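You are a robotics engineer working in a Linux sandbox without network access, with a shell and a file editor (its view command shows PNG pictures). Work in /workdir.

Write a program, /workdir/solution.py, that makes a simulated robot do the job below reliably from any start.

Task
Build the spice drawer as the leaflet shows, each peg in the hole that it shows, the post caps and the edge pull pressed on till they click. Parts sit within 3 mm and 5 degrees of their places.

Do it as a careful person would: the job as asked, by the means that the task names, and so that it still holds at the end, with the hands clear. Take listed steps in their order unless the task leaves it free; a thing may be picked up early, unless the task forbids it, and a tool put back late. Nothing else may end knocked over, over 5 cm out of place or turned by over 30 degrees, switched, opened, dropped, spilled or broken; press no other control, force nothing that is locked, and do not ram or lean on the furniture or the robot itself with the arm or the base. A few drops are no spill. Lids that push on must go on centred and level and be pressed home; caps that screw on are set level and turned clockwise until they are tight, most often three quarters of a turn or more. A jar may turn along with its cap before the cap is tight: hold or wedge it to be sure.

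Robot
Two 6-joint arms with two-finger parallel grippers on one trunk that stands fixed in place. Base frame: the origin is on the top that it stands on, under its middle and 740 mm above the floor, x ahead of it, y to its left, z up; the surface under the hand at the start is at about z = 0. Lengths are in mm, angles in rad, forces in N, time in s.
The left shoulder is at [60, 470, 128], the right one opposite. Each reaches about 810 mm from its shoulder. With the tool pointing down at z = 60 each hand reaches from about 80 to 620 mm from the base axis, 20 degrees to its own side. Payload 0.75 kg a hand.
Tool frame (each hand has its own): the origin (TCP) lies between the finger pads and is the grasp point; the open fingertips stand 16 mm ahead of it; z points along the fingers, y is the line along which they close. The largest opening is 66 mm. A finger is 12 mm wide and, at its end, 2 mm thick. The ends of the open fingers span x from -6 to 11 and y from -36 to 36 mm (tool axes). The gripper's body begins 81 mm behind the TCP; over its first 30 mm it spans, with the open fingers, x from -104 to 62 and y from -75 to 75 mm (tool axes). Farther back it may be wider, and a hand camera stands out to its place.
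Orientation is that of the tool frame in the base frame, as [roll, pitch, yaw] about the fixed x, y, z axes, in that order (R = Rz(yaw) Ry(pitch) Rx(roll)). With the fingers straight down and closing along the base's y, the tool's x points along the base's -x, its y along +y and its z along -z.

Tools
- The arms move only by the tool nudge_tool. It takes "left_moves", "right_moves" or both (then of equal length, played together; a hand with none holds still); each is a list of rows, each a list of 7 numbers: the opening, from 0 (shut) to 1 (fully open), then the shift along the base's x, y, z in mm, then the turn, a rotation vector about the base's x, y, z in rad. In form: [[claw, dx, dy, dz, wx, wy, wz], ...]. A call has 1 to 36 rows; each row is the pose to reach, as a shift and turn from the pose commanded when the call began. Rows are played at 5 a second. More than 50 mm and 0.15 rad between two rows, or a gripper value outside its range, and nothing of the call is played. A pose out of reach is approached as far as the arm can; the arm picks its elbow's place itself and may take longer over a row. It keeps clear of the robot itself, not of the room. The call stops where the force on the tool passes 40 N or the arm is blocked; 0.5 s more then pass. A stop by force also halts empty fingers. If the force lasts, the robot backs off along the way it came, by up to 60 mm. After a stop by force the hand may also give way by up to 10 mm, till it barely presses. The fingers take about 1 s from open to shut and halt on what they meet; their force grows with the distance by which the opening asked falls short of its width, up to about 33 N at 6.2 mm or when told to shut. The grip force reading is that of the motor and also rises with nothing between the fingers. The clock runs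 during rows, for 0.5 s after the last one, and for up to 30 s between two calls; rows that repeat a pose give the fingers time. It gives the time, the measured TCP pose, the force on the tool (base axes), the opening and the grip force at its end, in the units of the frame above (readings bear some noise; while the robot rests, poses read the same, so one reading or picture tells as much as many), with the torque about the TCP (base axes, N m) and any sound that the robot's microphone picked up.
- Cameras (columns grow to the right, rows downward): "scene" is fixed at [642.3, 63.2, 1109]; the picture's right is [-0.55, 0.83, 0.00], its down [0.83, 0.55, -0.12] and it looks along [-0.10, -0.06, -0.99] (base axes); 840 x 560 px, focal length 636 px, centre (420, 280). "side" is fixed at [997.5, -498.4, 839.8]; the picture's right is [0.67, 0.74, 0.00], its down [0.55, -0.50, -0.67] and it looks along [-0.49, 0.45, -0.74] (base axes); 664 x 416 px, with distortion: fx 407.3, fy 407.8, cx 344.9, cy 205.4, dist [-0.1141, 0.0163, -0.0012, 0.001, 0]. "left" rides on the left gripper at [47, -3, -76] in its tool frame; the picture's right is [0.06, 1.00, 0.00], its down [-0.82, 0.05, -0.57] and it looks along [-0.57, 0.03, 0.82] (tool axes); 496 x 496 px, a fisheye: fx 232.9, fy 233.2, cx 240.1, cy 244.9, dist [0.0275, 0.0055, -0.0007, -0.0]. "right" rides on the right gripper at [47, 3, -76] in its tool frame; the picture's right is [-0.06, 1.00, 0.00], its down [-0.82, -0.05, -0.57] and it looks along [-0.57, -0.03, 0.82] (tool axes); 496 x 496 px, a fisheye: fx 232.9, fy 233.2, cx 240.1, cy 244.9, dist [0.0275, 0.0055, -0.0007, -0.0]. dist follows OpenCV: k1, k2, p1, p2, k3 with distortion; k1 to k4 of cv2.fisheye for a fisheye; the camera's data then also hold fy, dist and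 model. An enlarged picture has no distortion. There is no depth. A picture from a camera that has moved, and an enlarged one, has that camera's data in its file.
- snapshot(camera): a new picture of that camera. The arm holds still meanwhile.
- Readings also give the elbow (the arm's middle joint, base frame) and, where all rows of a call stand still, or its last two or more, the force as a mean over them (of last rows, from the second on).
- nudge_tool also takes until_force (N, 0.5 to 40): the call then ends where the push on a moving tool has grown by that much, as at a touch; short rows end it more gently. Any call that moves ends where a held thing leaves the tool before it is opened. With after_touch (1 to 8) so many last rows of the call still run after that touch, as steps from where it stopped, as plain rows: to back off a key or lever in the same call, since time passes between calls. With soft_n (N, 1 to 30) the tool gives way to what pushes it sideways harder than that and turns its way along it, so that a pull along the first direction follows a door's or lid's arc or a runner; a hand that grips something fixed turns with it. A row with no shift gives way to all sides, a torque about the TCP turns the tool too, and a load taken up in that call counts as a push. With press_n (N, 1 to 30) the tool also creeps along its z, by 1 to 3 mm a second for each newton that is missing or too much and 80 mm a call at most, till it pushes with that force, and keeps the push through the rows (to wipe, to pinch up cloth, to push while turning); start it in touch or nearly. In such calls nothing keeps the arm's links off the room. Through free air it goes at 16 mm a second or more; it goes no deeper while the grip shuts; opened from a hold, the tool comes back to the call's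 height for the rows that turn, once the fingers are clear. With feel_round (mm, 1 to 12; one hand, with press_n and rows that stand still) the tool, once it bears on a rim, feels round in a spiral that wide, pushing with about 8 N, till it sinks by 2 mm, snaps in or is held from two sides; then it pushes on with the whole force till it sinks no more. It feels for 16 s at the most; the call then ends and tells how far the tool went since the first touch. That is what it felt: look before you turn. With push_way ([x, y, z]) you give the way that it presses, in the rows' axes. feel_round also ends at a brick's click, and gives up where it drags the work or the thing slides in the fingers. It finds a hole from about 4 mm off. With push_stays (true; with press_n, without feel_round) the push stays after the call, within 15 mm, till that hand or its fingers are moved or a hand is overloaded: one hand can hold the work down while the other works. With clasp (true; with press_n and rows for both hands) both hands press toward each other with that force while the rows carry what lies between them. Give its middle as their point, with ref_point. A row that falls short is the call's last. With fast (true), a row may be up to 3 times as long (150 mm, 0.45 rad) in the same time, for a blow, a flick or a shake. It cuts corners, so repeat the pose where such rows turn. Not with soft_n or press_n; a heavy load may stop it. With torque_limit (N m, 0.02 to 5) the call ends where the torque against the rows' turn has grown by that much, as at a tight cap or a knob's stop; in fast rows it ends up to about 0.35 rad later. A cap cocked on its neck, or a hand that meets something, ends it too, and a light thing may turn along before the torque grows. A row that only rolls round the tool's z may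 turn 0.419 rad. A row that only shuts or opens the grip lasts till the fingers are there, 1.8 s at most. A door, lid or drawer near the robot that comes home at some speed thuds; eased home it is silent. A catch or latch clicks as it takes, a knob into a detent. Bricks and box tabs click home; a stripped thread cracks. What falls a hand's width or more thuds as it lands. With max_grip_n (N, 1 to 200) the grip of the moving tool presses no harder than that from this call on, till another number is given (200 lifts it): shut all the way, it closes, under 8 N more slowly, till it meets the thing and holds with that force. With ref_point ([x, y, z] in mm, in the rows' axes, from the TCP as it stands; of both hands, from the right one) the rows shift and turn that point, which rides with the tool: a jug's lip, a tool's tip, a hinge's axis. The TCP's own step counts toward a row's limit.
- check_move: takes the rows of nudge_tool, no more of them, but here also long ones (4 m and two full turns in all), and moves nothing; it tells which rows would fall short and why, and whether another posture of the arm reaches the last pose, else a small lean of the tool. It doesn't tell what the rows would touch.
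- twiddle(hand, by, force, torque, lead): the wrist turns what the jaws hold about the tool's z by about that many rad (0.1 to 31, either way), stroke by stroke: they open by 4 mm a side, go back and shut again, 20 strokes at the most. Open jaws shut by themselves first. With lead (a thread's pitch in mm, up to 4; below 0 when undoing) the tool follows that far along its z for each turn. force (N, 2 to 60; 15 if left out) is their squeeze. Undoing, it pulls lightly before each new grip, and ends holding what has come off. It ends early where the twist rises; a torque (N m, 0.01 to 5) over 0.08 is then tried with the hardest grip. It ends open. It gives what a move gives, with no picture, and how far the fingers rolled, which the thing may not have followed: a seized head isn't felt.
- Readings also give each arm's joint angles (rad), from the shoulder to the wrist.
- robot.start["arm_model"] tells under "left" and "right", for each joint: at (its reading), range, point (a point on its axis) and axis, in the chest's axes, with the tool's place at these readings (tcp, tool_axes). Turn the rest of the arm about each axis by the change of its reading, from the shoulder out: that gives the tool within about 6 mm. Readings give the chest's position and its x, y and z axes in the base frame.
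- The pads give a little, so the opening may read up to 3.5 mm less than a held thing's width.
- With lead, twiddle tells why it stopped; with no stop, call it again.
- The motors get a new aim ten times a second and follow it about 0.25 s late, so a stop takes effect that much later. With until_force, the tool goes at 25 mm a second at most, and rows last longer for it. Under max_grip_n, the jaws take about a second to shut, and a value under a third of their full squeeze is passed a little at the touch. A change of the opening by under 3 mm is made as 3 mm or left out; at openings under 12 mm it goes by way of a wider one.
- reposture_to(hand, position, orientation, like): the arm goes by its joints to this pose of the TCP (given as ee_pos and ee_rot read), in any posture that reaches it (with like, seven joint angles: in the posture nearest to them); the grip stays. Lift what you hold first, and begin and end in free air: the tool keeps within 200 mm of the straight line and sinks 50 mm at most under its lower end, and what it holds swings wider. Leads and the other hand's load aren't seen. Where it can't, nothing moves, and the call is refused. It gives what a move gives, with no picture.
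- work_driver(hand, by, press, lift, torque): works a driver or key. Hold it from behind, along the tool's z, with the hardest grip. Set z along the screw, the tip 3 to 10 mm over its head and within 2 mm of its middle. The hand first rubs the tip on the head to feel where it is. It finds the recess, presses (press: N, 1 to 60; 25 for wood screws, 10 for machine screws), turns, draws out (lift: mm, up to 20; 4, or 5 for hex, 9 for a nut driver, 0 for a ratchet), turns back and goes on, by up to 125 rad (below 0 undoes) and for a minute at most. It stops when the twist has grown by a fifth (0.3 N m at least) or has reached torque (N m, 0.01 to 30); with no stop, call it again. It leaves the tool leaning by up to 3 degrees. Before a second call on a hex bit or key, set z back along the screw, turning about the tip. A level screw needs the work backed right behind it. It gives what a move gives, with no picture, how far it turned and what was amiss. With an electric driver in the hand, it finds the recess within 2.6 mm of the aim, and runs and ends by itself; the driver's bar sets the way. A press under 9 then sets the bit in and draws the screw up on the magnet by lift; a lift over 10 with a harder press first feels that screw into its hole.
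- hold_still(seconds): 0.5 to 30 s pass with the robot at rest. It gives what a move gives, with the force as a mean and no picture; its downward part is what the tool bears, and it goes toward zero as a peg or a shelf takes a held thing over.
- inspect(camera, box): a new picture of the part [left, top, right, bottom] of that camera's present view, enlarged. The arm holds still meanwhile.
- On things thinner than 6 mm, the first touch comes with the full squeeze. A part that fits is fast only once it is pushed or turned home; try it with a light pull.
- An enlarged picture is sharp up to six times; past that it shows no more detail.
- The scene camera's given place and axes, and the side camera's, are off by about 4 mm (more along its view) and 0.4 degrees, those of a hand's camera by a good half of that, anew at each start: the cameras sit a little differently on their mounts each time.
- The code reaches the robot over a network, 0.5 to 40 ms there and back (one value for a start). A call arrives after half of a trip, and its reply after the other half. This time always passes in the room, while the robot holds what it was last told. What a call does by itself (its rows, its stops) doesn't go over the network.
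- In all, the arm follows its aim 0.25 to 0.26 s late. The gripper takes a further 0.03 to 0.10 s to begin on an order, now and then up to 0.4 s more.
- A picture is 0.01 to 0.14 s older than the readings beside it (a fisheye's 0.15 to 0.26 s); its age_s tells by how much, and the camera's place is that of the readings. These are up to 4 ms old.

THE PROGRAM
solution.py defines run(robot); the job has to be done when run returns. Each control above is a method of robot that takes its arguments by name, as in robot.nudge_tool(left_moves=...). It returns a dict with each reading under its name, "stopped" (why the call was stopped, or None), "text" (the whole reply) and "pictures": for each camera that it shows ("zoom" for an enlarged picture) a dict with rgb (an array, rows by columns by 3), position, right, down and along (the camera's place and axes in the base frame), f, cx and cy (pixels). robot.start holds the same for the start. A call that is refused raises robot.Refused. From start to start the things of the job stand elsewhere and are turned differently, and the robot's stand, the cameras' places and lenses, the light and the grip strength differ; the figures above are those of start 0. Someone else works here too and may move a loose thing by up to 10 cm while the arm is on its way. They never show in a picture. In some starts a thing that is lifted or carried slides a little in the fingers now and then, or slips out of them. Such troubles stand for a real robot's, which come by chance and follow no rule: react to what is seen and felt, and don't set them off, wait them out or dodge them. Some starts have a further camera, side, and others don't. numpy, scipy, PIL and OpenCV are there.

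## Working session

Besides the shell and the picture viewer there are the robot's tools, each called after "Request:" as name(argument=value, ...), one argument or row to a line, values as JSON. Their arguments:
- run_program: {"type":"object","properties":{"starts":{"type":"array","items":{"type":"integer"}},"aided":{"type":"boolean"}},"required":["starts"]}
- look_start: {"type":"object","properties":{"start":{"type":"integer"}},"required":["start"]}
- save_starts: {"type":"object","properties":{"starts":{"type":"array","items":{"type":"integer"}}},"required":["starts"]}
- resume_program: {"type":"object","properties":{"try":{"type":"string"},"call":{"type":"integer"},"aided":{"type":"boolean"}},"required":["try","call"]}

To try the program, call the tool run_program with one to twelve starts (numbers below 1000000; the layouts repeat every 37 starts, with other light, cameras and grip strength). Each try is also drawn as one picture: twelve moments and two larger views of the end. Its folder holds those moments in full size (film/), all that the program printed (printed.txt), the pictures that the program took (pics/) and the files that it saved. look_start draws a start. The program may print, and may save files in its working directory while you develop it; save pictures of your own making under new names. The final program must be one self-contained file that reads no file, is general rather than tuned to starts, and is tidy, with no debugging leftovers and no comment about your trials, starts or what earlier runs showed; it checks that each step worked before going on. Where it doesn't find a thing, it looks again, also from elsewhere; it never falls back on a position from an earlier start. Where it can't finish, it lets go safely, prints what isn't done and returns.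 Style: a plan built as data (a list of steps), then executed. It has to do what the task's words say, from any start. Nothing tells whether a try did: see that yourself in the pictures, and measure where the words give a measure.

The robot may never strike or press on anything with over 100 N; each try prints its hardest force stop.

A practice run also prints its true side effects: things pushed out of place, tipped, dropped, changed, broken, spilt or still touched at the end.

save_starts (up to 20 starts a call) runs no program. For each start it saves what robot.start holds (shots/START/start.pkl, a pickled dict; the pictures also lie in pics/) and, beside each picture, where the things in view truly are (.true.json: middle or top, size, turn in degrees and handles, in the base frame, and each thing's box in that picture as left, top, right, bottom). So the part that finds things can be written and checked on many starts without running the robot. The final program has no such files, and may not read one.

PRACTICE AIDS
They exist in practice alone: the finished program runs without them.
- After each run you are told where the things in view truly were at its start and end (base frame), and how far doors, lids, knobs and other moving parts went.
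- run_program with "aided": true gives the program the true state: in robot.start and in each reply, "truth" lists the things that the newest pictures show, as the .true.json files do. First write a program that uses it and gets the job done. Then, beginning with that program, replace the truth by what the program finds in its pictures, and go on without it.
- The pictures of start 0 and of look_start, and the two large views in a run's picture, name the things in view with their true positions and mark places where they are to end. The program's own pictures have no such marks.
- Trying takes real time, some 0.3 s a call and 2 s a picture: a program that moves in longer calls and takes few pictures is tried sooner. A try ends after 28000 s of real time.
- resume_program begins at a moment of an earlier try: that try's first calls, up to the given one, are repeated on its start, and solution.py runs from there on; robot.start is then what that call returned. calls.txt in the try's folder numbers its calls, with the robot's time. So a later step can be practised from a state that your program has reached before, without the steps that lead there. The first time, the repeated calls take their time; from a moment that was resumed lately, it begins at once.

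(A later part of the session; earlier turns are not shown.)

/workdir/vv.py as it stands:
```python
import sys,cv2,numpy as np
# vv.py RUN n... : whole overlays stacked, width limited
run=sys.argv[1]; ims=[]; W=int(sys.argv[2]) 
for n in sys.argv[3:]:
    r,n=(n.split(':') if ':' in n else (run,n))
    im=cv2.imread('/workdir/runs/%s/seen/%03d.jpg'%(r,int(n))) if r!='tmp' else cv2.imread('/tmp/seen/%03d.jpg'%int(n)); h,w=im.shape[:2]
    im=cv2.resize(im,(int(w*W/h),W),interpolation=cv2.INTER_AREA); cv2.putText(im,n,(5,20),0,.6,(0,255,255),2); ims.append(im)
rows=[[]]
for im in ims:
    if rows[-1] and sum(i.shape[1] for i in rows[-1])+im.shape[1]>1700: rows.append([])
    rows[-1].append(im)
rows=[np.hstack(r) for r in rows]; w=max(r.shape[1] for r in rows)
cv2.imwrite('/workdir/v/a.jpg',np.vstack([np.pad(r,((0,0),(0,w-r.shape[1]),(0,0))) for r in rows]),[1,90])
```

Request:
run_program(
  starts=[89,90,91,92,93,94,95,96,97,98,99,100],
  aided=true,
)

```text
start 89: the program ran to its end; ended at 673 s after 431 calls; force stops 0; side effects: none; picture: runs/056_start89/film.png
truly, at the start (base frame, mm): drawer bottom middle [450.0, -88.0, 11.0], turned 91.0 degrees; corner post middle [360.0, 144.0, 52.0], turned 90.0 degrees; corner post middle [360.0, 198.0, 52.0], turned 90.0 degrees; corner post middle [360.0, 252.0, 52.0], turned 90.0 degrees; corner post middle [360.0, 306.0, 52.0], turned 90.0 degrees; jar peg middle [622.0, 55.0, 34.0], turned -40.0 degrees; jar peg middle [430.0, 198.0, 41.0], turned 90.0 degrees; jar peg middle [430.0, 252.0, 41.0], turned 90.0 degrees; jar peg middle [226.0, 198.0, 34.0], turned -98.0 degrees; short divider middle [575.0, -460.0, 36.0], turned 90.0 degrees; short divider middle [575.0, -310.0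, 36.0], turned 90.0 degrees; long divider middle [522.0, -385.0, 36.0], turned 90.0 degrees; plain side panel middle [475.0, -385.0, 44.0], turned 90.0 degrees; ribbed side panel middle [427.0, -385.0, 44.0], turned 90.0 degrees; back panel middle [377.0, -385.0, 44.0], turned 90.0 degrees; oak front panel middle [322.0, -385.0, 44.0], turned 90.0 degrees
truly, at the end (base frame, mm): drawer bottom middle [427.0, -99.0, 11.0], turned 90.0 degrees; corner post middle [360.0, 144.0, 52.0], turned 90.0 degrees; corner post middle [360.0, 198.0, 52.0], turned 90.0 degrees; corner post middle [360.0, 252.0, 52.0], turned 90.0 degrees; corner post middle [318.0, -226.0, 55.0], turned 0.0 degrees; jar peg middle [622.0, 55.0, 34.0], turned -40.0 degrees; jar peg middle [430.0, 198.0, 41.0], turned 90.0 degrees; jar peg middle [430.0, 252.0, 41.0], turned 90.0 degrees; jar peg middle [226.0, 198.0, 34.0], turned -98.0 degrees; short divider middle [575.0, -460.0, 36.0], turned 90.0 degrees; short divider middle [575.0, -310.0, 36.0], turned 90.0 degrees; long divider middle [522.0, -385.0, 36.0], turned 90.0 degrees; plain side panel middle [475.0, -385.0, 44.0], turned 90.0 degrees; ribbed side panel middle [258.0, -465.0, 35.0], turned -90.0 degrees; back panel middle [377.0, -385.0, 44.0], turned 90.0 degrees; oak front panel middle [322.0, -385.0, 44.0], turned 90.0 degrees
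Trying again, as dropped on purpose.
Trying again, as dropped on purpose.
Trying again, as the edge pull isn't where it was.
Trying again, as the edge pull isn't where it was.
Trying again, as the edge pull isn't where it was.
Trying again, as the edge pull isn't where it was.
Trying again, as the edge pull isn't where it was.
Trying again, as the edge pull isn't where it was.
Trying again, as dropped on purpose.
[('post', 'ok'), ('edge pull', "the edge pull isn't where it was"), ('ribbed side panel', 'ok')]

start 90: the program ran to its end; ended at 795 s after 527 calls; force stops 1, the hardest at 51 N; side effects: none; picture: runs/056_start90/film.png
truly, at the start (base frame, mm): drawer bottom middle [490.0, -52.0, 11.0], turned 89.0 degrees; corner post middle [410.0, 144.0, 52.0], turned 90.0 degrees; corner post middle [410.0, 198.0, 52.0], turned 90.0 degrees; corner post middle [410.0, 252.0, 52.0], turned 90.0 degrees; corner post middle [410.0, 306.0, 52.0], turned 90.0 degrees; jar peg middle [642.0, -37.0, 34.0], turned 166.0 degrees; jar peg middle [480.0, 198.0, 41.0], turned 90.0 degrees; jar peg middle [480.0, 252.0, 41.0], turned 90.0 degrees; jar peg middle [322.0, 183.0, 34.0], turned 52.0 degrees; short divider middle [625.0, -460.0, 36.0], turned 90.0 degrees; short divider middle [625.0, -310.0, 36.0], turned 90.0 degrees; long divider middle [572.0, -385.0, 36.0], turned 90.0 degrees; plain side panel middle [525.0, -385.0, 44.0], turned 90.0 degrees; ribbed side panel middle [477.0, -385.0, 44.0], turned 90.0 degrees; back panel middle [427.0, -385.0, 44.0], turned 90.0 degrees; oak front panel middle [372.0, -385.0, 44.0], turned 90.0 degrees
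truly, at the end (base frame, mm): drawer bottom middle [461.0, -61.0, 11.0], turned 79.0 degrees; corner post middle [410.0, 144.0, 52.0], turned 90.0 degrees; corner post middle [410.0, 198.0, 52.0], turned 90.0 degrees; corner post middle [410.0, 252.0, 52.0], turned 90.0 degrees; corner post middle [410.0, 306.0, 52.0], turned 90.0 degrees; jar peg middle [642.0, -37.0, 34.0], turned 166.0 degrees; jar peg middle [408.0, 15.0, 44.0], turned 114.0 degrees; jar peg middle [480.0, 252.0, 41.0], turned 90.0 degrees; jar peg middle [322.0, 183.0, 34.0], turned 52.0 degrees; short divider middle [625.0, -460.0, 36.0], turned 90.0 degrees; short divider middle [459.0, -121.0, 25.0], turned 80.0 degrees; long divider middle [572.0, -385.0, 36.0], turned 90.0 degrees; plain side panel middle [525.0, -385.0, 44.0], turned 90.0 degrees; ribbed side panel middle [477.0, -385.0, 44.0], turned 90.0 degrees; back panel middle [427.0, -385.0, 44.0], turned 90.0 degrees; oak front panel middle [372.0, -385.0, 44.0], turned 90.0 degrees
Trying again, as dropped on purpose.
Trying again, as dropped on purpose.
Trying again, as the edge pull isn't where it was.
Trying again, as dropped on purpose.
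Trying again, as there is no way to get the short divider to its place.
Trying again, as there is no way to get the short divider to its place.
Trying again, as there is no way to get the short divider to its place.
Trying again, as there is no way to get the short divider to its place.
Trying again, as there is no way to get the short divider to its place.
Trying again, as there is no way to get the short divider to its place.
[('peg', 'ok'), ('edge pull', 'ok'), ('short divider', 'there is no way to get the short divider to its place')]

start 91: the program ran to its end; ended at 647 s after 412 calls; force stops 0; side effects: none; picture: runs/056_start91/film.png
truly, at the start (base frame, mm): drawer bottom middle [493.0, -23.0, 11.0], turned 97.0 degrees; corner post middle [410.0, 194.0, 52.0], turned 90.0 degrees; corner post middle [410.0, 248.0, 52.0], turned 90.0 degrees; corner post middle [410.0, 302.0, 52.0], turned 90.0 degrees; corner post middle [410.0, 356.0, 52.0], turned 90.0 degrees; jar peg middle [685.0, 110.0, 34.0], turned 117.0 degrees; jar peg middle [480.0, 248.0, 41.0], turned 90.0 degrees; jar peg middle [480.0, 302.0, 41.0], turned 90.0 degrees; jar peg middle [464.0, 476.0, 34.0], turned -92.0 degrees; short divider middle [625.0, -410.0, 36.0], turned 90.0 degrees; short divider middle [625.0, -260.0, 36.0], turned 90.0 degrees; long divider middle [572.0, -335.0, 36.0], turned 90.0 degrees; plain side panel middle [525.0, -335.0, 44.0], turned 90.0 degrees; ribbed side panel middle [477.0, -335.0, 44.0], turned 90.0 degrees; back panel middle [427.0, -335.0, 44.0], turned 90.0 degrees; oak front panel middle [372.0, -335.0, 44.0], turned 90.0 degrees
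truly, at the end (base frame, mm): drawer bottom middle [466.0, -44.0, 11.0], turned 80.0 degrees; corner post middle [410.0, 194.0, 52.0], turned 90.0 degrees; corner post middle [410.0, 248.0, 52.0], turned 90.0 degrees; corner post middle [594.0, 64.0, 55.0], turned 171.0 degrees; corner post middle [539.0, 233.0, 30.0], turned 56.0 degrees; jar peg middle [685.0, 110.0, 34.0], turned 117.0 degrees; jar peg middle [480.0, 248.0, 41.0], turned 90.0 degrees; jar peg middle [480.0, 302.0, 41.0], turned 90.0 degrees; jar peg middle [464.0, 476.0, 34.0], turned -92.0 degrees; short divider middle [483.0, -201.0, 45.0], turned 102.0 degrees; short divider middle [259.0, -345.0, 27.0], turned 90.0 degrees; long divider middle [572.0, -335.0, 36.0], turned 90.0 degrees; plain side panel middle [524.0, -335.0, 44.0], turned 90.0 degrees; ribbed side panel middle [473.0, -335.0, 44.0], turned 90.0 degrees; back panel middle [427.0, -337.0, 44.0], turned 90.0 degrees; oak front panel middle [372.0, -335.0, 44.0], turned 90.0 degrees
Trying again, as dropped on purpose.
Trying again, as dropped on purpose.
Trying again, as dropped on purpose.
Trying again, as the fingers didn't close on the short divider.
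[('post', 'ok'), ('cap', 'ok'), ('short divider', 'ok')]

start 92: the program ran to its end; ended at 634 s after 382 calls; force stops 0; side effects: none; picture: runs/056_start92/film.png
truly, at the start (base frame, mm): drawer bottom middle [478.0, -45.0, 11.0], turned 88.0 degrees; corner post middle [410.0, 194.0, 52.0], turned 90.0 degrees; corner post middle [410.0, 248.0, 52.0], turned 90.0 degrees; corner post middle [410.0, 302.0, 52.0], turned 90.0 degrees; corner post middle [410.0, 356.0, 52.0], turned 90.0 degrees; jar peg middle [628.0, -83.0, 34.0], turned -65.0 degrees; jar peg middle [480.0, 248.0, 41.0], turned 90.0 degrees; jar peg middle [480.0, 302.0, 41.0], turned 90.0 degrees; jar peg middle [682.0, 263.0, 34.0], turned -118.0 degrees; short divider middle [625.0, -410.0, 36.0], turned 90.0 degrees; short divider middle [625.0, -260.0, 36.0], turned 90.0 degrees; long divider middle [572.0, -335.0, 36.0], turned 90.0 degrees; plain side panel middle [525.0, -335.0, 44.0], turned 90.0 degrees; ribbed side panel middle [477.0, -335.0, 44.0], turned 90.0 degrees; back panel middle [427.0, -335.0, 44.0], turned 90.0 degrees; oak front panel middle [314.0, -393.0, 35.0], turned -67.0 degrees
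truly, at the end (base frame, mm): drawer bottom middle [459.0, -55.0, 11.0], turned 81.0 degrees; corner post middle [410.0, 194.0, 52.0], turned 90.0 degrees; corner post middle [409.0, 249.0, 52.0], turned 91.0 degrees; corner post middle [332.0, -164.0, 55.0], turned -10.0 degrees; corner post middle [461.0, 228.0, 30.0], turned 37.0 degrees; jar peg middle [628.0, -83.0, 34.0], turned -65.0 degrees; jar peg middle [486.0, 254.0, 43.0], turned 101.0 degrees; jar peg middle [480.0, 302.0, 41.0], turned 90.0 degrees; jar peg middle [682.0, 263.0, 34.0], turned -118.0 degrees; short divider middle [256.0, -494.0, 27.0], turned 119.0 degrees; short divider middle [624.0, -261.0, 36.0], turned 90.0 degrees; long divider middle [571.0, -335.0, 36.0], turned 90.0 degrees; plain side panel middle [523.0, -335.0, 44.0], turned 90.0 degrees; ribbed side panel middle [476.0, -335.0, 44.0], turned 90.0 degrees; back panel middle [426.0, -335.0, 44.0], turned 90.0 degrees; oak front panel middle [314.0, -393.0, 35.0], turned -67.0 degrees
Trying again, as dropped on purpose.
Trying again, as dropped on purpose.
Trying again, as dropped on purpose.
[('post', 'ok'), ('cap', 'ok'), ('short divider', 'ok')]

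start 93: the program ran to its end; ended at 1978 s after 1221 calls; force stops 0; side effects: none; picture: runs/056_start93/film.png
truly, at the start (base frame, mm): drawer bottom middle [498.0, -59.0, 11.0], turned 86.0 degrees; corner post middle [410.0, 144.0, 52.0], turned 90.0 degrees; corner post middle [410.0, 198.0, 52.0], turned 90.0 degrees; corner post middle [410.0, 252.0, 52.0], turned 90.0 degrees; corner post middle [410.0, 306.0, 52.0], turned 90.0 degrees; jar peg middle [334.0, 264.0, 34.0], turned -151.0 degrees; jar peg middle [480.0, 198.0, 41.0], turned 90.0 degrees; jar peg middle [480.0, 252.0, 41.0], turned 90.0 degrees; jar peg middle [663.0, 55.0, 34.0], turned 154.0 degrees; short divider middle [625.0, -460.0, 36.0], turned 90.0 degrees; short divider middle [625.0, -310.0, 36.0], turned 90.0 degrees; long divider middle [572.0, -385.0, 36.0], turned 90.0 degrees; plain side panel middle [525.0, -385.0, 44.0], turned 90.0 degrees; ribbed side panel middle [477.0, -385.0, 44.0], turned 90.0 degrees; back panel middle [427.0, -385.0, 44.0], turned 90.0 degrees; oak front panel middle [372.0, -385.0, 44.0], turned 90.0 degrees
truly, at the end (base frame, mm): drawer bottom middle [491.0, -69.0, 11.0], turned 71.0 degrees; corner post middle [410.0, 144.0, 52.0], turned 90.0 degrees; corner post middle [347.0, -155.0, 55.0], turned -19.0 degrees; corner post middle [410.0, 252.0, 52.0], turned 90.0 degrees; corner post middle [410.0, 306.0, 52.0], turned 90.0 degrees; jar peg middle [334.0, 264.0, 34.0], turned -151.0 degrees; jar peg middle [480.0, 198.0, 41.0], turned 90.0 degrees; jar peg middle [480.0, 252.0, 41.0], turned 90.0 degrees; jar peg middle [663.0, 55.0, 34.0], turned 154.0 degrees; short divider middle [625.0, -460.0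, 36.0], turned 90.0 degrees; short divider middle [625.0, -310.0, 36.0], turned 90.0 degrees; long divider middle [572.0, -385.0, 36.0], turned 90.0 degrees; plain side panel middle [525.0, -385.0, 44.0], turned 90.0 degrees; ribbed side panel middle [480.0, -385.0, 44.0], turned 90.0 degrees; back panel middle [424.0, -385.0, 44.0], turned 90.0 degrees; oak front panel middle [443.0, -371.0, 56.0], turned 90.0 degrees
Trying again, as dropped on purpose.
Trying again, as dropped on purpose.
Trying again, as the fingers didn't close on the edge pull.
Trying again, as the fingers didn't close on the edge pull.
Trying again, as there is no way to get the edge pull to its place.
Trying again, as there is no way to get the edge pull to its place.
Trying again, as there is no way to get the edge pull to its place.
Trying again, as there is no way to get the edge pull to its place.
Trying again, as dropped on purpose.
Trying again, as the oak front panel isn't where it was.
Trying again, as the oak front panel isn't where it was.
Trying again, as things aren't where they were.
Trying again, as the oak front panel isn't where it was.
Trying again, as the oak front panel isn't where it was.
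Trying again, as things aren't where they were.
[('post', 'ok'), ('edge pull', 'there is no way to get the edge pull to its place'), ('oak front panel', "things aren't where they were")]

start 94: the program ran to its end; ended at 838 s after 666 calls; force stops 0; side effects: none; picture: runs/056_start94/film.png
truly, at the start (base frame, mm): drawer bottom middle [532.0, -59.0, 11.0], turned 81.0 degrees; corner post middle [410.0, 144.0, 52.0], turned 90.0 degrees; corner post middle [410.0, 198.0, 52.0], turned 90.0 degrees; corner post middle [410.0, 252.0, 52.0], turned 90.0 degrees; corner post middle [410.0, 306.0, 52.0], turned 90.0 degrees; jar peg middle [528.0, 427.0, 34.0], turned -108.0 degrees; jar peg middle [480.0, 198.0, 41.0], turned 90.0 degrees; jar peg middle [480.0, 252.0, 41.0], turned 90.0 degrees; jar peg middle [338.0, 241.0, 34.0], turned -131.0 degrees; short divider middle [625.0, -460.0, 36.0], turned 90.0 degrees; short divider middle [625.0, -310.0, 36.0], turned 90.0 degrees; long divider middle [572.0, -385.0, 36.0], turned 90.0 degrees; plain side panel middle [525.0, -385.0, 44.0], turned 90.0 degrees; ribbed side panel middle [478.0, -385.0, 44.0], turned 90.0 degrees; back panel middle [428.0, -385.0, 44.0], turned 90.0 degrees; oak front panel middle [211.0, -445.0, 35.0], turned 112.0 degrees
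truly, at the end (base frame, mm): drawer bottom middle [514.0, -58.0, 11.0], turned 77.0 degrees; corner post middle [410.0, 144.0, 52.0], turned 90.0 degrees; corner post middle [410.0, 198.0, 52.0], turned 90.0 degrees; corner post middle [590.0, -206.0, 56.0], turned 77.0 degrees; corner post middle [493.0, 290.0, 30.0], turned -74.0 degrees; jar peg middle [528.0, 427.0, 34.0], turned -108.0 degrees; jar peg middle [480.0, 198.0, 41.0], turned 90.0 degrees; jar peg middle [480.0, 251.0, 41.0], turned 100.0 degrees; jar peg middle [338.0, 241.0, 34.0], turned -131.0 degrees; short divider middle [625.0, -460.0, 36.0], turned 90.0 degrees; short divider middle [625.0, -310.0, 36.0], turned 90.0 degrees; long divider middle [575.0, -385.0, 36.0], turned 90.0 degrees; plain side panel middle [563.0, -299.0, 68.0], turned 47.0 degrees; ribbed side panel middle [476.0, -386.0, 44.0], turned 90.0 degrees; back panel middle [428.0, -385.0, 44.0], turned 90.0 degrees; oak front panel middle [211.0, -445.0, 35.0], turned 112.0 degrees
Trying again, as dropped on purpose.
Trying again, as dropped on purpose.
Trying again, as dropped on purpose.
Trying again, as things aren't where they were.
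Trying again, as things aren't where they were.
Trying again, as there is no way to get the plain side panel to its place.
Trying again, as there is no way to get the plain side panel to its place.
Trying again, as there is no way to get the plain side panel to its place.
Trying again, as there is no way to get the plain side panel to its place.
[('post', 'ok'), ('cap', 'ok'), ('plain side panel', 'there is no way to get the plain side panel to its place')]

start 95: the program ran to its end; ended at 611 s after 359 calls; force stops 0; side effects: none; picture: runs/056_start95/film.png
truly, at the start (base frame, mm): drawer bottom middle [453.0, -67.0, 11.0], turned 84.0 degrees; corner post middle [350.0, 155.0, 52.0], turned 89.0 degrees; corner post middle [350.0, 209.0, 52.0], turned 89.0 degrees; corner post middle [351.0, 263.0, 52.0], turned 89.0 degrees; corner post middle [352.0, 317.0, 52.0], turned 89.0 degrees; jar peg middle [617.0, 71.0, 34.0], turned 175.0 degrees; jar peg middle [420.0, 207.0, 41.0], turned 89.0 degrees; jar peg middle [421.0, 261.0, 41.0], turned 89.0 degrees; jar peg middle [175.0, 171.0, 34.0], turned 133.0 degrees; short divider middle [575.0, -460.0, 36.0], turned 90.0 degrees; short divider middle [575.0, -310.0, 36.0], turned 90.0 degrees; long divider middle [522.0, -385.0, 36.0], turned 90.0 degrees; plain side panel middle [475.0, -385.0, 44.0], turned 90.0 degrees; ribbed side panel middle [428.0, -385.0, 44.0], turned 90.0 degrees; back panel middle [378.0, -385.0, 44.0], turned 90.0 degrees; oak front panel middle [322.0, -385.0, 44.0], turned 90.0 degrees
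truly, at the end (base frame, mm): drawer bottom middle [431.0, -78.0, 11.0], turned 89.0 degrees; corner post middle [350.0, 155.0, 52.0], turned 89.0 degrees; corner post middle [351.0, 209.0, 52.0], turned 89.0 degrees; corner post middle [320.0, -203.0, 55.0], turned -1.0 degrees; corner post middle [352.0, 317.0, 52.0], turned 89.0 degrees; jar peg middle [617.0, 71.0, 34.0], turned 175.0 degrees; jar peg middle [421.0, 207.0, 41.0], turned 89.0 degrees; jar peg middle [422.0, 261.0, 41.0], turned 89.0 degrees; jar peg middle [175.0, 171.0, 34.0], turned 133.0 degrees; short divider middle [575.0, -460.0, 36.0], turned 90.0 degrees; short divider middle [575.0, -310.0, 36.0], turned 90.0 degrees; long divider middle [263.0, -342.0, 27.0], turned -91.0 degrees; plain side panel middle [475.0, -385.0, 44.0], turned 90.0 degrees; ribbed side panel middle [428.0, -385.0, 44.0], turned 90.0 degrees; back panel middle [377.0, -385.0, 44.0], turned 90.0 degrees; oak front panel middle [322.0, -385.0, 44.0], turned 90.0 degrees
Trying again, as dropped on purpose.
Trying again, as things aren't where they were.
Trying again, as dropped on purpose.
Trying again, as dropped on purpose.
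[('post', 'ok'), ('cap', 'ok'), ('long divider', 'ok')]

start 96: the program ran to its end; ended at 728 s after 424 calls; force stops 0; side effects: none; picture: runs/056_start96/film.png
truly, at the start (base frame, mm): drawer bottom middle [452.0, -69.0, 11.0], turned 91.0 degrees; corner post middle [360.0, 144.0, 52.0], turned 90.0 degrees; corner post middle [360.0, 198.0, 52.0], turned 90.0 degrees; corner post middle [360.0, 252.0, 52.0], turned 90.0 degrees; corner post middle [360.0, 306.0, 52.0], turned 90.0 degrees; jar peg middle [385.0, 376.0, 34.0], turned -98.0 degrees; jar peg middle [430.0, 198.0, 41.0], turned 90.0 degrees; jar peg middle [430.0, 252.0, 41.0], turned 90.0 degrees; jar peg middle [288.0, 399.0, 34.0], turned 14.0 degrees; short divider middle [575.0, -460.0, 36.0], turned 90.0 degrees; short divider middle [575.0, -310.0, 36.0], turned 90.0 degrees; long divider middle [522.0, -385.0, 36.0], turned 90.0 degrees; plain side panel middle [475.0, -385.0, 44.0], turned 90.0 degrees; ribbed side panel middle [427.0, -385.0, 44.0], turned 90.0 degrees; back panel middle [377.0, -385.0, 44.0], turned 90.0 degrees; oak front panel middle [197.0, -428.0, 35.0], turned -73.0 degrees
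truly, at the end (base frame, mm): drawer bottom middle [433.0, -81.0, 11.0], turned 82.0 degrees; corner post middle [360.0, 144.0, 52.0], turned 90.0 degrees; corner post middle [360.0, 198.0, 52.0], turned 90.0 degrees; corner post middle [360.0, 252.0, 52.0], turned 90.0 degrees; corner post middle [360.0, 306.0, 52.0], turned 90.0 degrees; jar peg middle [385.0, 376.0, 34.0], turned -98.0 degrees; jar peg middle [377.0, -9.0, 44.0], turned -102.0 degrees; jar peg middle [430.0, 252.0, 41.0], turned 90.0 degrees; jar peg middle [288.0, 399.0, 34.0], turned 14.0 degrees; short divider middle [575.0, -460.0, 36.0], turned 90.0 degrees; short divider middle [575.0, -310.0, 36.0], turned 90.0 degrees; long divider middle [522.0, -385.0, 36.0], turned 90.0 degrees; plain side panel middle [475.0, -385.0, 44.0], turned 90.0 degrees; ribbed side panel middle [430.0, -385.0, 44.0], turned 90.0 degrees; back panel middle [270.0, -412.0, 35.0], turned 90.0 degrees; oak front panel middle [197.0, -428.0, 35.0], turned -73.0 degrees
Trying again, as dropped on purpose.
Trying again, as dropped on purpose.
Trying again, as there is no clear way for the left arm.
Trying again, as there is no clear way for the left arm.
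Trying again, as dropped on purpose.
Trying again, as the back panel lies the other way round.
[('peg', 'ok'), ('cap', 'ok'), ('back panel', 'ok')]

start 97: the program ran to its end; ended at 744 s after 458 calls; force stops 0; side effects: none; picture: runs/056_start97/film.png
truly, at the start (base frame, mm): drawer bottom middle [477.0, -12.0, 11.0], turned 94.0 degrees; corner post middle [405.0, 199.0, 52.0], turned 90.0 degrees; corner post middle [406.0, 253.0, 52.0], turned 90.0 degrees; corner post middle [406.0, 307.0, 52.0], turned 90.0 degrees; corner post middle [407.0, 361.0, 52.0], turned 90.0 degrees; jar peg middle [585.0, 490.0, 34.0], turned -168.0 degrees; jar peg middle [476.0, 252.0, 41.0], turned 89.0 degrees; jar peg middle [476.0, 306.0, 41.0], turned 89.0 degrees; jar peg middle [636.0, 23.0, 34.0], turned 56.0 degrees; short divider middle [625.0, -410.0, 36.0], turned 90.0 degrees; short divider middle [625.0, -260.0, 36.0], turned 90.0 degrees; long divider middle [572.0, -335.0, 36.0], turned 90.0 degrees; plain side panel middle [525.0, -335.0, 44.0], turned 90.0 degrees; ribbed side panel middle [477.0, -335.0, 44.0], turned 90.0 degrees; back panel middle [427.0, -335.0, 44.0], turned 90.0 degrees; oak front panel middle [250.0, -367.0, 35.0], turned -58.0 degrees
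truly, at the end (base frame, mm): drawer bottom middle [466.0, -10.0, 11.0], turned 108.0 degrees; corner post middle [405.0, 199.0, 52.0], turned 90.0 degrees; corner post middle [406.0, 253.0, 52.0], turned 90.0 degrees; corner post middle [406.0, 307.0, 52.0], turned 90.0 degrees; corner post middle [608.0, -98.0, 55.0], turned 107.0 degrees; jar peg middle [585.0, 490.0, 34.0], turned -168.0 degrees; jar peg middle [476.0, 252.0, 41.0], turned 89.0 degrees; jar peg middle [476.0, 306.0, 41.0], turned 84.0 degrees; jar peg middle [636.0, 23.0, 34.0], turned 56.0 degrees; short divider middle [625.0, -410.0, 36.0], turned 90.0 degrees; short divider middle [625.0, -260.0, 36.0], turned 90.0 degrees; long divider middle [305.0, -503.0, 27.0], turned -30.0 degrees; plain side panel middle [525.0, -335.0, 44.0], turned 90.0 degrees; ribbed side panel middle [477.0, -335.0, 44.0], turned 90.0 degrees; back panel middle [427.0, -335.0, 44.0], turned 90.0 degrees; oak front panel middle [250.0, -367.0, 35.0], turned -58.0 degrees
Trying again, as dropped on purpose.
Trying again, as dropped on purpose.
Trying again, as the cap lies the other way round.
Trying again, as there is no clear way for the left arm.
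Trying again, as dropped on purpose.
[('post', 'ok'), ('cap', 'ok'), ('long divider', 'ok')]

start 98: the program ran to its end; ended at 751 s after 836 calls; force stops 0; side effects: dr cap3 on the floor; picture: runs/056_start98/film.png
truly, at the start (base frame, mm): drawer bottom middle [487.0, -64.0, 11.0], turned 95.0 degrees; corner post middle [410.0, 144.0, 52.0], turned 90.0 degrees; corner post middle [410.0, 198.0, 52.0], turned 90.0 degrees; corner post middle [410.0, 252.0, 52.0], turned 90.0 degrees; corner post middle [410.0, 306.0, 52.0], turned 90.0 degrees; jar peg middle [222.0, 248.0, 34.0], turned 150.0 degrees; jar peg middle [480.0, 198.0, 41.0], turned 90.0 degrees; jar peg middle [480.0, 252.0, 41.0], turned 90.0 degrees; jar peg middle [660.0, 380.0, 34.0], turned -41.0 degrees; short divider middle [625.0, -460.0, 36.0], turned 90.0 degrees; short divider middle [625.0, -310.0, 36.0], turned 90.0 degrees; long divider middle [572.0, -385.0, 36.0], turned 90.0 degrees; plain side panel middle [525.0, -385.0, 44.0], turned 90.0 degrees; ribbed side panel middle [478.0, -385.0, 44.0], turned 90.0 degrees; back panel middle [428.0, -385.0, 44.0], turned 90.0 degrees; oak front panel middle [372.0, -385.0, 44.0], turned 90.0 degrees
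truly, at the end (base frame, mm): drawer bottom middle [468.0, -64.0, 11.0], turned 80.0 degrees; corner post middle [410.0, 144.0, 52.0], turned 90.0 degrees; corner post middle [412.0, 180.0, 66.0], turned 76.0 degrees; corner post middle [339.0, -171.0, 55.0], turned -10.0 degrees; corner post middle [410.0, 306.0, 52.0], turned 90.0 degrees; jar peg middle [222.0, 248.0, 34.0], turned 150.0 degrees; jar peg middle [480.0, 198.0, 41.0], turned 90.0 degrees; jar peg middle [480.0, 252.0, 41.0], turned 90.0 degrees; jar peg middle [660.0, 380.0, 34.0], turned -41.0 degrees; short divider middle [625.0, -460.0, 36.0], turned 90.0 degrees; short divider middle [625.0, -310.0, 36.0], turned 90.0 degrees; long divider middle [572.0, -385.0, 36.0], turned 90.0 degrees; plain side panel middle [480.0, -149.0, 25.0], turned 86.0 degrees; ribbed side panel middle [477.0, -385.0, 44.0], turned 90.0 degrees; back panel middle [427.0, -385.0, 44.0], turned 90.0 degrees; oak front panel middle [372.0, -385.0, 44.0], turned 90.0 degrees
Trying again, as dropped on purpose.
Trying again, as dropped on purpose.
Trying again, as the cap isn't where it was.
Trying again, as dropped on purpose.
Trying again, as there is no way to get the plain side panel to its place.
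Trying again, as there is no way to get the plain side panel to its place.
Trying again, as there is no way to get the plain side panel to its place.
Trying again, as there is no way to get the plain side panel to its place.
Trying again, as there is no way to get the plain side panel to its place.
Trying again, as there is no way to get the plain side panel to its place.
[('post', 'ok'), ('cap', 'ok'), ('plain side panel', 'there is no way to get the plain side panel to its place')]

start 99: the program ran to its end; ended at 587 s after 387 calls; force stops 0; side effects: none; picture: runs/056_start99/film.png
truly, at the start (base frame, mm): drawer bottom middle [461.0, -82.0, 11.0], turned 86.0 degrees; corner post middle [360.0, 144.0, 52.0], turned 90.0 degrees; corner post middle [360.0, 198.0, 52.0], turned 90.0 degrees; corner post middle [360.0, 252.0, 52.0], turned 90.0 degrees; corner post middle [360.0, 306.0, 52.0], turned 90.0 degrees; jar peg middle [528.0, 92.0, 34.0], turned -85.0 degrees; jar peg middle [430.0, 198.0, 41.0], turned 90.0 degrees; jar peg middle [430.0, 252.0, 41.0], turned 90.0 degrees; jar peg middle [200.0, 325.0, 34.0], turned 163.0 degrees; short divider middle [575.0, -460.0, 36.0], turned 90.0 degrees; short divider middle [575.0, -310.0, 36.0], turned 90.0 degrees; long divider middle [522.0, -385.0, 36.0], turned 90.0 degrees; plain side panel middle [475.0, -385.0, 44.0], turned 90.0 degrees; ribbed side panel middle [427.0, -385.0, 44.0], turned 90.0 degrees; back panel middle [377.0, -385.0, 44.0], turned 90.0 degrees; oak front panel middle [322.0, -385.0, 44.0], turned 90.0 degrees
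truly, at the end (base frame, mm): drawer bottom middle [438.0, -93.0, 11.0], turned 88.0 degrees; corner post middle [360.0, 144.0, 52.0], turned 90.0 degrees; corner post middle [360.0, 198.0, 52.0], turned 90.0 degrees; corner post middle [360.0, 252.0, 52.0], turned 90.0 degrees; corner post middle [360.0, 306.0, 52.0], turned 90.0 degrees; jar peg middle [528.0, 92.0, 34.0], turned -85.0 degrees; jar peg middle [451.0, 169.0, 28.0], turned 129.0 degrees; jar peg middle [373.0, -26.0, 44.0], turned 164.0 degrees; jar peg middle [200.0, 325.0, 34.0], turned 163.0 degrees; short divider middle [575.0, -460.0, 36.0], turned 90.0 degrees; short divider middle [575.0, -310.0, 36.0], turned 90.0 degrees; long divider middle [522.0, -385.0, 36.0], turned 90.0 degrees; plain side panel middle [478.0, -385.0, 44.0], turned 90.0 degrees; ribbed side panel middle [428.0, -344.0, 31.0], turned 90.0 degrees; back panel middle [377.0, -385.0, 44.0], turned 90.0 degrees; oak front panel middle [322.0, -385.0, 44.0], turned 90.0 degrees
Trying again, as dropped on purpose.
Trying again, as dropped on purpose.
Trying again, as dropped on purpose.
Trying again, as there is no way to get the ribbed side panel to its place.
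Trying again, as there is no way to get the ribbed side panel to its place.
Trying again, as there is no way to get the ribbed side panel to its place.
Trying again, as there is no way to get the ribbed side panel to its place.
Trying again, as there is no way to get the ribbed side panel to its place.
Trying again, as there is no way to get the ribbed side panel to its place.
[('peg', 'ok'), ('cap', 'ok'), ('ribbed side panel', 'there is no way to get the ribbed side panel to its place')]

start 100: the program ran to its end; ended at 1040 s after 694 calls; force stops 0; side effects: none; picture: runs/056_start100/film.png
truly, at the start (base frame, mm): drawer bottom middle [538.0, -14.0, 11.0], turned 86.0 degrees; corner post middle [410.0, 194.0, 52.0], turned 90.0 degrees; corner post middle [410.0, 248.0, 52.0], turned 90.0 degrees; corner post middle [410.0, 302.0, 52.0], turned 90.0 degrees; corner post middle [410.0, 356.0, 52.0], turned 90.0 degrees; jar peg middle [429.0, 438.0, 34.0], turned -106.0 degrees; jar peg middle [480.0, 248.0, 41.0], turned 90.0 degrees; jar peg middle [480.0, 302.0, 41.0], turned 90.0 degrees; jar peg middle [289.0, 277.0, 34.0], turned 110.0 degrees; short divider middle [625.0, -410.0, 36.0], turned 90.0 degrees; short divider middle [625.0, -260.0, 36.0], turned 90.0 degrees; long divider middle [572.0, -335.0, 36.0], turned 90.0 degrees; plain side panel middle [525.0, -335.0, 44.0], turned 90.0 degrees; ribbed side panel middle [477.0, -335.0, 44.0], turned 90.0 degrees; back panel middle [427.0, -335.0, 44.0], turned 90.0 degrees; oak front panel middle [372.0, -335.0, 44.0], turned 90.0 degrees
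truly, at the end (base frame, mm): drawer bottom middle [512.0, -28.0, 11.0], turned 69.0 degrees; corner post middle [409.0, 194.0, 52.0], turned 90.0 degrees; corner post middle [409.0, 248.0, 52.0], turned 90.0 degrees; corner post middle [409.0, 302.0, 52.0], turned 90.0 degrees; corner post middle [409.0, 356.0, 52.0], turned 90.0 degrees; jar peg middle [429.0, 438.0, 34.0], turned -106.0 degrees; jar peg middle [281.0, 422.0, 9.0], turned 168.0 degrees; jar peg middle [473.0, 56.0, 44.0], turned 170.0 degrees; jar peg middle [289.0, 277.0, 34.0], turned 110.0 degrees; short divider middle [625.0, -410.0, 36.0], turned 90.0 degrees; short divider middle [625.0, -260.0, 36.0], turned 90.0 degrees; long divider middle [572.0, -335.0, 36.0], turned 90.0 degrees; plain side panel middle [347.0, 179.0, 35.0], turned 90.0 degrees; ribbed side panel middle [474.0, -335.0, 44.0], turned 90.0 degrees; back panel middle [427.0, -335.0, 44.0], turned 90.0 degrees; oak front panel middle [372.0, -335.0, 44.0], turned 90.0 degrees
Trying again, as dropped on purpose.
Trying again, as the peg can't be made out in the fingers.
Trying again, as the peg can't be made out in the fingers.
Trying again, as the peg can't be made out in the fingers.
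Trying again, as there is no way to get the peg to its place.
Trying again, as dropped on purpose.
Trying again, as the edge pull isn't where it was.
Trying again, as the edge pull isn't where it was.
Trying again, as the edge pull isn't where it was.
Trying again, as there is no way to get the edge pull to its place.
Trying again, as there is no way to get the edge pull to its place.
Trying again, as there is no way to get the edge pull to its place.
Trying again, as dropped on purpose.
Trying again, as there is no way to get the plain side panel to its place.
Trying again, as there is no way to get the plain side panel to its place.
Trying again, as there is no way to get the plain side panel to its place.
Trying again, as there is no way to get the plain side panel to its place.
Trying again, as the plain side panel isn't where it was.
[('peg', 'ok'), ('edge pull', 'there is no way to get the edge pull to its place'), ('plain side panel', 'ok')]
```

```bash
cd /workdir; for r in runs/056*; do echo "== ${r#runs/056_start}"; grep -h "size up\|DROP\|lay aside" $r/log.txt | sed 's/size up//; s/ side panel//; s/  */ /g' | cut -c1-110 | awk '{if($0!=p)print; p=$0}' | head -16; done 2>&1 | head -130
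```

```text
== 100
 #30 peg 0.82/175 [ 0. -0. -1.2 -0.6 -0.3 -2.3] err[-7.7 0. 0.3]
 #32 peg 0.80/168 [-0. 0. -1.8 -0.1 -0.1 -0.7] err[-8.1 0.4 0.8]
DROP peg left [470.4 64.6 94.4] call 174
 #120 peg 0.88/202 [ 0. -0.1 -1. -1.3 -2.9 0.7] err[-8. 0.6 0.9]
DROP edge pull left [596.9 220.9 91.6] call 387
 #182 edge 0.84/1065 [-0.4 0.4 1.4 0. 1.2 0.2]
 lay aside edge pull 0 inf
DROP plain right [ 495.1 -139.1 136.8] call 522
 #235 plain 0.58/152 [ 2.6 -2.1 20.1 -4.2 -7.9 -0.1] err[-17.7 -27.3 -47.5]
 lay aside plain 0 inf
 #287 plain 0.66/300 [ 10.2 3.2 -32.2 35.4 -44. -4.4] err[ -3.5 -12.2 1.3]
 #306 plain 0.74/376 [ 3.1 6.3 -32.5 37. -31.8 -8.6] err[-6.9 -0.5 4.1]
== 89
 #35 peg 0.72/201 [ 0. -0. -4.1 1.8 -0.2 4. ] err[-4.8 4. 2.8]
 #37 peg 0.70/186 [ 0. 0. -0.7 -0.2 -0. -1.5] err[-4.2 5.4 -0.2]
DROP post left [373. 80.4 191.7] call 125
 #70 post 0.94/637 [-0. 0. 0.4 -0.6 -0.2 0. ] err[-3.5 4.3 0.1]
DROP edge pull left [499.8 119.1 131.4] call 217
DROP ribbed right [ 423.4 -219.9 179.2] call 375
 #189 ribbed 0.77/417 [-0.5 -0.1 -0.5 1. -0.9 -0.1] err[-2. 4.5 0.9]
== 90
 #30 peg 0.73/169 [-0. -0. -1.6 -0.1 0. -0.2] err[-3.2 7.1 0.7]
 #32 peg 0.77/192 [-0. 0. -2. 1.2 -0.1 2.4] err[-4.1 6.6 0.9]
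DROP peg left [456.5 114.8 106.6] call 175
 #80 peg 0.89/182 [ 0.1 0.2 0.1 -1.3 -0.5 -0.1] err[-4.4 7. 0.3]
DROP edge pull left [557.2 98.4 116.4] call 303
 #126 edge 0.78/565 [ -2. -2. 5.7 17.8 -17.1 0.1]
DROP short divider right [ 425.3 -113.5 203.7] call 412
 #151 short 0.87/312 [-0. -0.1 3.5 -2.3 -0.8 -0.1] err[-3.4 7.3 -0.4]
 lay aside short divider 0 inf
== 91
 #28 peg 0.74/193 [ 0.1 0. -2.5 -1.2 -0.4 -2.2] err[-1.5 5.7 1.2]
 #30 peg 0.75/178 [-0. 0. -0.1 -0.1 0. 0. ] err[-1.5 5.1 -0.8]
DROP post left [522.4 293.6 150.7] call 144
 #79 post 0.83/470 [ 0. 0. -0.8 -0.1 -0. 0. ] err[10.1 -2.3 0.8]
 #81 cap 0.71/325 [ -1. 0.3 -0.6 -0.7 -12.3 0.7]
 #92 cap 0.72/269 [-0.2 -0.1 -0.5 -2.6 -1.7 1.8]
DROP cap left [529.4 292.5 100.6] call 253
 #110 cap 0.83/278 [-0.6 0.3 0.4 -2.6 -2.2 1.6]
DROP short divider right [ 520.2 -175.4 149.9] call 321
 #132 short 0.69/284 [-0.4 0.8 -0.7 -4.7 1.3 0.4] err[ -3.5 4.6 -14.3]
== 92
 #34 oak 0.80/499 [-0.2 -0.1 -1.2 -0. -0.6 -0. ] err[ 1.2 -5.2 1.6]
 #36 peg 0.75/166 [ 0. 0. -0.2 -0.3 -0. -0.8] err[ 1.1 -4.5 -0.7]
 #38 peg 0.71/180 [ 0.1 -0. -0.5 0.7 -0.1 1.4] err[ 0.8 -4.6 -0.4]
DROP post left [428.5 276.2 172.5] call 153
 #81 post 0.80/443 [-0.3 0. 0.1 -0.5 1. 0.2] err[ 1.1 -5.1 0.5]
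DROP cap left [547.9 149.6 90.1] call 260
 #114 cap 0.58/295 [ 2.4 -1.4 14.6 16.5 26. -6.9]
DROP short divider right [ 627.4 -413.9 122.4] call 335
== 93
 #30 peg 0.71/212 [ 0.1 -0. -1.9 -2.3 -0. -4.5] err[-3.9 -8.1 0.8]
 #32 peg 0.73/179 [ 0. 0. -1.4 0. 0.1 0.3] err[-5.5 -8.1 0.6]
DROP post left [411.1 88.7 252.7] call 170
 #80 post 0.88/423 [ 0. -0.1 1. 0.7 0.1 -0.2] err[-6.3 -7.4 -0.9]
DROP edge pull left [540.6 66.9 132.7] call 276
 #113 edge 0.68/659 [ -1.5 -2. 4.6 -23.2 0. 2.3]
 #143 edge 0.55/636 [ 1.1 -0.6 -7.2 -20.2 10.6 -4.3]
 #153 edge 0.51/621 [ 0.8 3.9 -21.6 -36. 2.2 2.1]
 #163 edge 0.47/595 [ -0.6 0.8 -22.6 -27.3 3.5 -1.8]
 #173 edge 0.50/616 [ -1.2 -0.5 -19.4 -25.8 -2.7 -1.8]
 #183 edge 0.52/794 [ -0.6 -0.5 -22.6 -27.8 -2.9 -1.9]
 #193 edge 0.44/787 [ -0.7 -2.3 -29.3 -25.3 -4.6 -2.3]
 #203 edge 0.53/292 [ 1.2 0.5 18.3 -0.2 6.7 -1.7]
 #213 edge 0.57/501 [ 1. 3.6 5.4 -34.9 2.1 0.3]
 #231 edge 0.80/999 [-0.1 0. -0. 0.4 -0.3 -0.1]
 lay aside edge pull 0 inf
== 94
 #34 oak 0.82/423 [-0.2 -0.2 1.6 1.6 -0.3 -0. ] err[ 8.3 4.8 -0.7]
 #36 peg 0.73/175 [ 0.1 -0. -3.6 -1.5 -0.3 -3.1] err[5.5 5.6 2.3]
 #38 peg 0.68/180 [ 0.1 0. -3.3 -1.5 -0. -2.8] err[3.8 7.5 2.1]
DROP post left [423.1 264.6 177.1] call 180
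 #83 post 0.89/431 [ 0. -0.1 -0.4 0.1 0.1 0. ] err[3.6 7.1 0.5]
DROP cap left [475.5 104.5 173.2] call 284
 #112 cap 0.81/321 [ 0.7 0.9 4.3 -42.1 7.9 1.2]
DROP plain right [ 534.7 -261.9 213.6] call 353
 #202 plain 0.50/312 [ -4.2 2.7 -41.5 5.3 30.9 6.5] err[ -9.7 -12. -14.1]
 lay aside plain 0 inf
== 95
 #30 peg 0.76/161 [ 0. -0. -1.2 -1.5 -0.1 -4.5] err[-4.6 2.6 0.2]
 #32 peg 0.68/164 [ 0.1 -0.1 -0.6 3.2 0.1 4.5] err[-5.4 1.4 -0.5]
DROP post left [464.5 -65.1 179.1] call 115
 #62 post 0.93/240 [-0. -0. 0.4 0.2 -0.1 -0. ] err[-3.5 2.9 -0.2]
DROP cap left [451.9 218.3 137.4] call 241
 #105 cap 0.80/266 [-0.5 0.2 0.2 3.4 2.5 -0.3]
DROP long divider right [ 522.3 -381.3 118.8] call 315
== 96
 #33 oak 0.87/502 [-0.1 0.2 2.3 -0.1 -0.1 0. ] err[ -7.4 -10.5 -1.3]
 #35 peg 0.72/177 [ 0. -0. -0.4 -3.3 0. -5.6] err[-11.7 -9.7 -0.5]
 #37 peg 0.69/179 [-0. -0.1 -3.8 -1.2 0. -2.3] err[-10.5 -9.3 2.4]
DROP peg left [378. 7.5 172.6] call 126
 #67 peg 0.86/205 [-0.1 -0.1 0.2 -4. -4.6 1.9] err[-8.7 -7.9 0.1]
DROP cap left [540.1 176.4 100.1] call 224
 #104 cap 0.72/299 [ 0.1 0.2 1.5 -1.4 2.5 0.3]
 #106 cap 0.74/324 [ 0.1 -0.3 0. -1.3 -2.3 0.3]
DROP back panel right [ 384.9 -235.1 147.2] call 352
 #152 back 0.85/392 [ -2.8 3.3 0.1 11.1 -34.4 -5.1] err[-11.2 -6.4 4.7]
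== 97
 #35 oak 0.87/422 [ 0.1 0.1 -0.6 0.1 0.4 -0. ] err[-2.5 5.7 0.8]
 #37 peg 0.76/182 [-0. -0. -1.1 0.5 -0.1 2.8] err[-1.7 4.4 0.2]
 #39 peg 0.71/213 [ 0. -0. -1.7 -0.6 0. -1.2] err[-1.3 5.1 0.6]
DROP post left [418.9 189.5 165.8] call 128
 #71 post 0.84/477 [-0.1 -0.2 -0.3 1. -0.5 -0.4] err[-2.4 5.6 0.5]
DROP cap left [525.7 308. 65.8] call 273
 #111 cap 0.79/398 [-0.1 0.1 0.7 -1. -1.5 1. ]
 #113 cap 0.67/381 [-2.5 -0.3 -3.2 1. 1.5 0.5]
DROP long divider right [458.5 -12.8 207.6] call 401
 #162 long 0.83/388 [ 0.7 -0.4 1.8 0.3 0.6 0. ] err[-3. 5. -1.]
== 98
 #30 peg 0.74/204 [ 0. -0. -2.8 -0.3 -0.1 -0.8] err[6.9 6.9 1.7]
 #32 peg 0.74/217 [ 0. -0. -0.6 -0. 0.1 0. ] err[ 8.6 8.2 -0.3]
DROP post left [416.4 185.5 197. ] call 110
DROP cap left [616.2 114.6 183.7] call 263
 #185 cap 0.89/404 [-0. -0.1 -0.2 0.7 -0.5 -0.2]
DROP plain right [ 522.8 -147.4 122.2] call 436
 #241 plain 0.91/344 [ 0.1 -0.1 -0.3 -0.4 -0.9 -0. ] err[ 6.4 6.4 -0.9]
 lay aside plain 0 inf
== 99
 #26 peg 0.78/144 [-0. 0.1 -1.2 -0.2 -0.3 -1.3] err[ 2.9 -8.1 0.3]
 #28 peg 0.73/188 [ 0. 0. -1.9 -0.7 -0.2 -2. ] err[ 3. -9.5 0.8]
DROP peg left [418.2 127.9 115.9] call 110
 #61 peg 0.81/222 [-0. -0. -0.5 -1.6 4.9 0.2] err[ 2.9 -7.5 0.6]
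DROP cap left [ 363.6 -201.7 199. ] call 203
 #88 cap 0.75/235 [ -0.7 0.1 -0.2 -0.9 -10.5 -0.5]
DROP ribbed right [ 441.1 -354.5 141.2] call 273
 #116 ribbed 0.91/385 [ -0.4 0.1 -16.2 3.1 1.4 -0.4] err[ 4.2 -8.8 -0.3]
 lay aside ribbed 0 inf
```

```bash
cd /workdir && for s in 89 90 100; do grep -B3 -m2 "TROUBLE the edge" runs/056_start$s/log.txt | cut -c1-170; done; grep -B3 -m1 "TROUBLE the peg" runs/056_start100/log.txt | cut -c1-200;  grep -B3 -m1 "TROUBLE there is no clear" runs/056_start9[67]/log.txt | cut -c1-200
```

```text
  follow tray 0.69 [-0.1  0.  -0.  -0.   0.   0. ] 
 route 3.9 [562.3 231.   36.2] [('l', array([ 9.1, 28.2,  4.7]), 'h-90 p1.05 r0'), ('r', array([  9.1, -13.7,   2.8]), 'h90 p0.79 r1')]
  #96 hand l drawer 0.67/293 edge 0.24/360 [-5.2 -0.1 -0.   0.4  0.  -1.8] caml [ 1.3  1.6 -1.   0.1 -0.2  0.2]
TROUBLE the edge pull isn't where it was call 243
--
  follow tray 0.69 [-0.1 -0.  -0.  -0.   0.  -0. ] 
 route 4.1 [562.3 230.9  36.2] [('l', array([ 9.1, 29.7,  2.8]), 'h-90 p0.79 r1'), ('r', array([  9.1, -19.5,   5.2]), 'h90 p0.92 r0')]
  #108 hand l drawer 0.79/109 edge 0.30/538 [-4.3 -2.2  0.   0.  -0.  -0.1] caml [-1.   2.  -1.   0.2 -0.2  0.1]
TROUBLE the edge pull isn't where it was call 261
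  follow tray 0.71 [ 0.1 -0.   0.   0.   0.   0. ] 
 route 5.0 [613.8 232.6  36.2] [('l', array([ 9.1, 28.2,  4.7]), 'h-90 p1.05 r0'), ('r', array([  9.1, -22. ,   2.1]), 'h90 p0.92 r1')]
  #110 hand l drawer 0.66/243 edge 0.28/344 [-6.4 -3.6  0.1  0.4 -0.   0.3] caml [ 0.6 -0.9 -1.1 -0.2  0.1 -0. ]
TROUBLE the edge pull isn't where it was call 329
  follow tray 0.81 [ 0.   0.1  0.  -0.   0.   0. ] 
 route 5.1 [607.4 276.7  36.2] [('l', array([ 9.1, 28.2,  4.7]), 'h-90 p1.05 r0'), ('r', array([  9.1, -20.2,   6.7]), 'h90 p1.05 r0')]
  #145 hand l drawer 0.81/349 edge 0.29/344 [-0.5  1.  -0.1  0.5 -0.  -0.8] caml [-0.1 -2.  -1.  -0.2 -0.1  0.1]
TROUBLE the edge pull isn't where it was call 407
--
  follow tray 0.80 [ 0.  -0.1  0.  -0.   0.  -0. ] 
 route 5.5 [607.4 276.5  36.2] [('l', array([ 9.1, 21.7,  2.8]), 'h-90 p0.79 r1'), ('r', array([  9.1, -20.2,   6.7]), 'h90 p1.05 r0')]
  #156 hand l drawer 0.95/153 edge 0.38/613 [-3.9  2.5 -0.  -0.1  0.  -0.4] caml [-0.8  1.4  1.2  0.3  0.1  0.1]
TROUBLE the edge pull isn't where it was call 424
   miss l [ 2.9 -0.1  3.7] [  5.  -0. -10.  -4.   2.   4.]
  watch 4.4 [ -45.7 -161.    36.1] y [ 0.9  0.4 -0. ]
  #76 hand l r drawer 0.84/1039 peg 0.38/292 [-1.9 -0.   0.9  0.7 -2.7  0. ] err[-7.1  0.9 41.3] caml [ 0.1 -0.2  0.9  0.   0.  -0. ] camr [ 0.3 -0.5 -0.8  0.1 -0.1 -0.1]
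TROUBLE the peg can't be made out in the fingers call 196
runs/056_start96/log.txt-  watch 4.5 [   3.3 -170.5   37.3] y [ 0.1  1.  -0. ]
runs/056_start96/log.txt-  #109 hand l r cap 0.62/544 [-2.2 -0.   1.   0.1 -2.1  0.2]
runs/056_start96/log.txt-RECOVERED cap [ 1.3 -0.  -3.1 -0.2 -2.1 -0. ]
runs/056_start96/log.txt:TROUBLE there is no clear way for the left arm call 287
--
runs/056_start97/log.txt-  #129 hand l r cap 0.75/504 [-2.4  0.   0.7 -0.1 -0.7 -0. ]
runs/056_start97/log.txt-RECOVERED cap [ 0.7  0.1 -3.3  0.1 -0.5 -0.1]
runs/056_start97/log.txt-  travel l [-1.4  0.   2.4  1.   1.2 -2.4] tries 63 short 0.0 [ 30.  -26.5]
runs/056_start97/log.txt:TROUBLE there is no clear way for the left arm call 356
```

```bash
cd /workdir && for s in 89 90 93 100; do echo $s $(grep "above" runs/056_start$s/log.txt | grep -o "edge [0-9.]*/[0-9]*" | head -12| cut -c6-); done; echo real; grep -h "above" runs/051*/log.txt runs/056*9[124-9]/log.txt | grep -o "edge [0-9.]*/[0-9]*" | cut -c6-9 | sort | uniq -c | tr '\n' ' '; for k in cap post peg oak back ribbed plain long short; do echo; echo -n "$k: "; grep -h "above" runs/051*/log.txt runs/056*/log.txt | grep -o " $k [0-9.]*/[0-9][0-9]" | awk '{split($2,a,"/"); h[int(a[1]*10)]++} END{for(i=0;i<=10;i++) printf "%d ",h[i]}'; done; echo; ./py vv.py 056_start100 400 76 120 056_start93:113 056_start93:231 056_start99:116 056_start90:151
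```

```text
89 0.86/333 0.87/332 0.86/333 0.58/335 0.59/335 0.58/336 0.58/335 0.58/336 0.57/336 0.55/336 0.58/335
90 0.77/305 0.74/302 0.74/301 0.71/301 0.74/301 0.47/306 0.42/306 0.67/589 0.77/582 0.78/589 0.78/588 0.78/588
93 0.73/320 0.72/320 0.71/320 0.71/320 0.72/320 0.43/322 0.33/447 0.18/349 0.86/540 0.86/540 0.87/540 0.87/537
100 0.86/359 0.86/359 0.87/359 0.86/360 0.86/359 0.88/399 0.88/400 0.87/399 0.87/400 0.47/359 0.53/359 0.50/359
real
      1 0.17       2 0.68       2 0.69       5 0.70       9 0.71       9 0.72       6 0.73       1 0.74       2 0.75       5 0.76       4 0.77      13 0.78      22 0.79      13 0.80       9 0.81      11 0.82      11 0.83      40 0.84      17 0.85       6 0.86       6 0.87       9 0.88       1 0.90 
cap: 37 4 2 6 11 110 382 294 214 16 0 
post: 6 16 1 1 0 0 5 77 372 591 0 
peg: 47 8 2 0 0 2 266 530 221 0 0 
oak: 0 3 12 3 0 3 2 46 183 13 0 
back: 0 0 6 2 0 9 4 74 129 46 0 
ribbed: 1 1 0 0 1 23 0 40 179 25 0 
plain: 0 2 2 0 10 5 2 32 60 157 0 
long: 0 1 0 0 1 4 2 41 184 36 0 
short: 0 3 1 0 1 1 22 157 283 72 0 
```

View /workdir/v/a.jpg

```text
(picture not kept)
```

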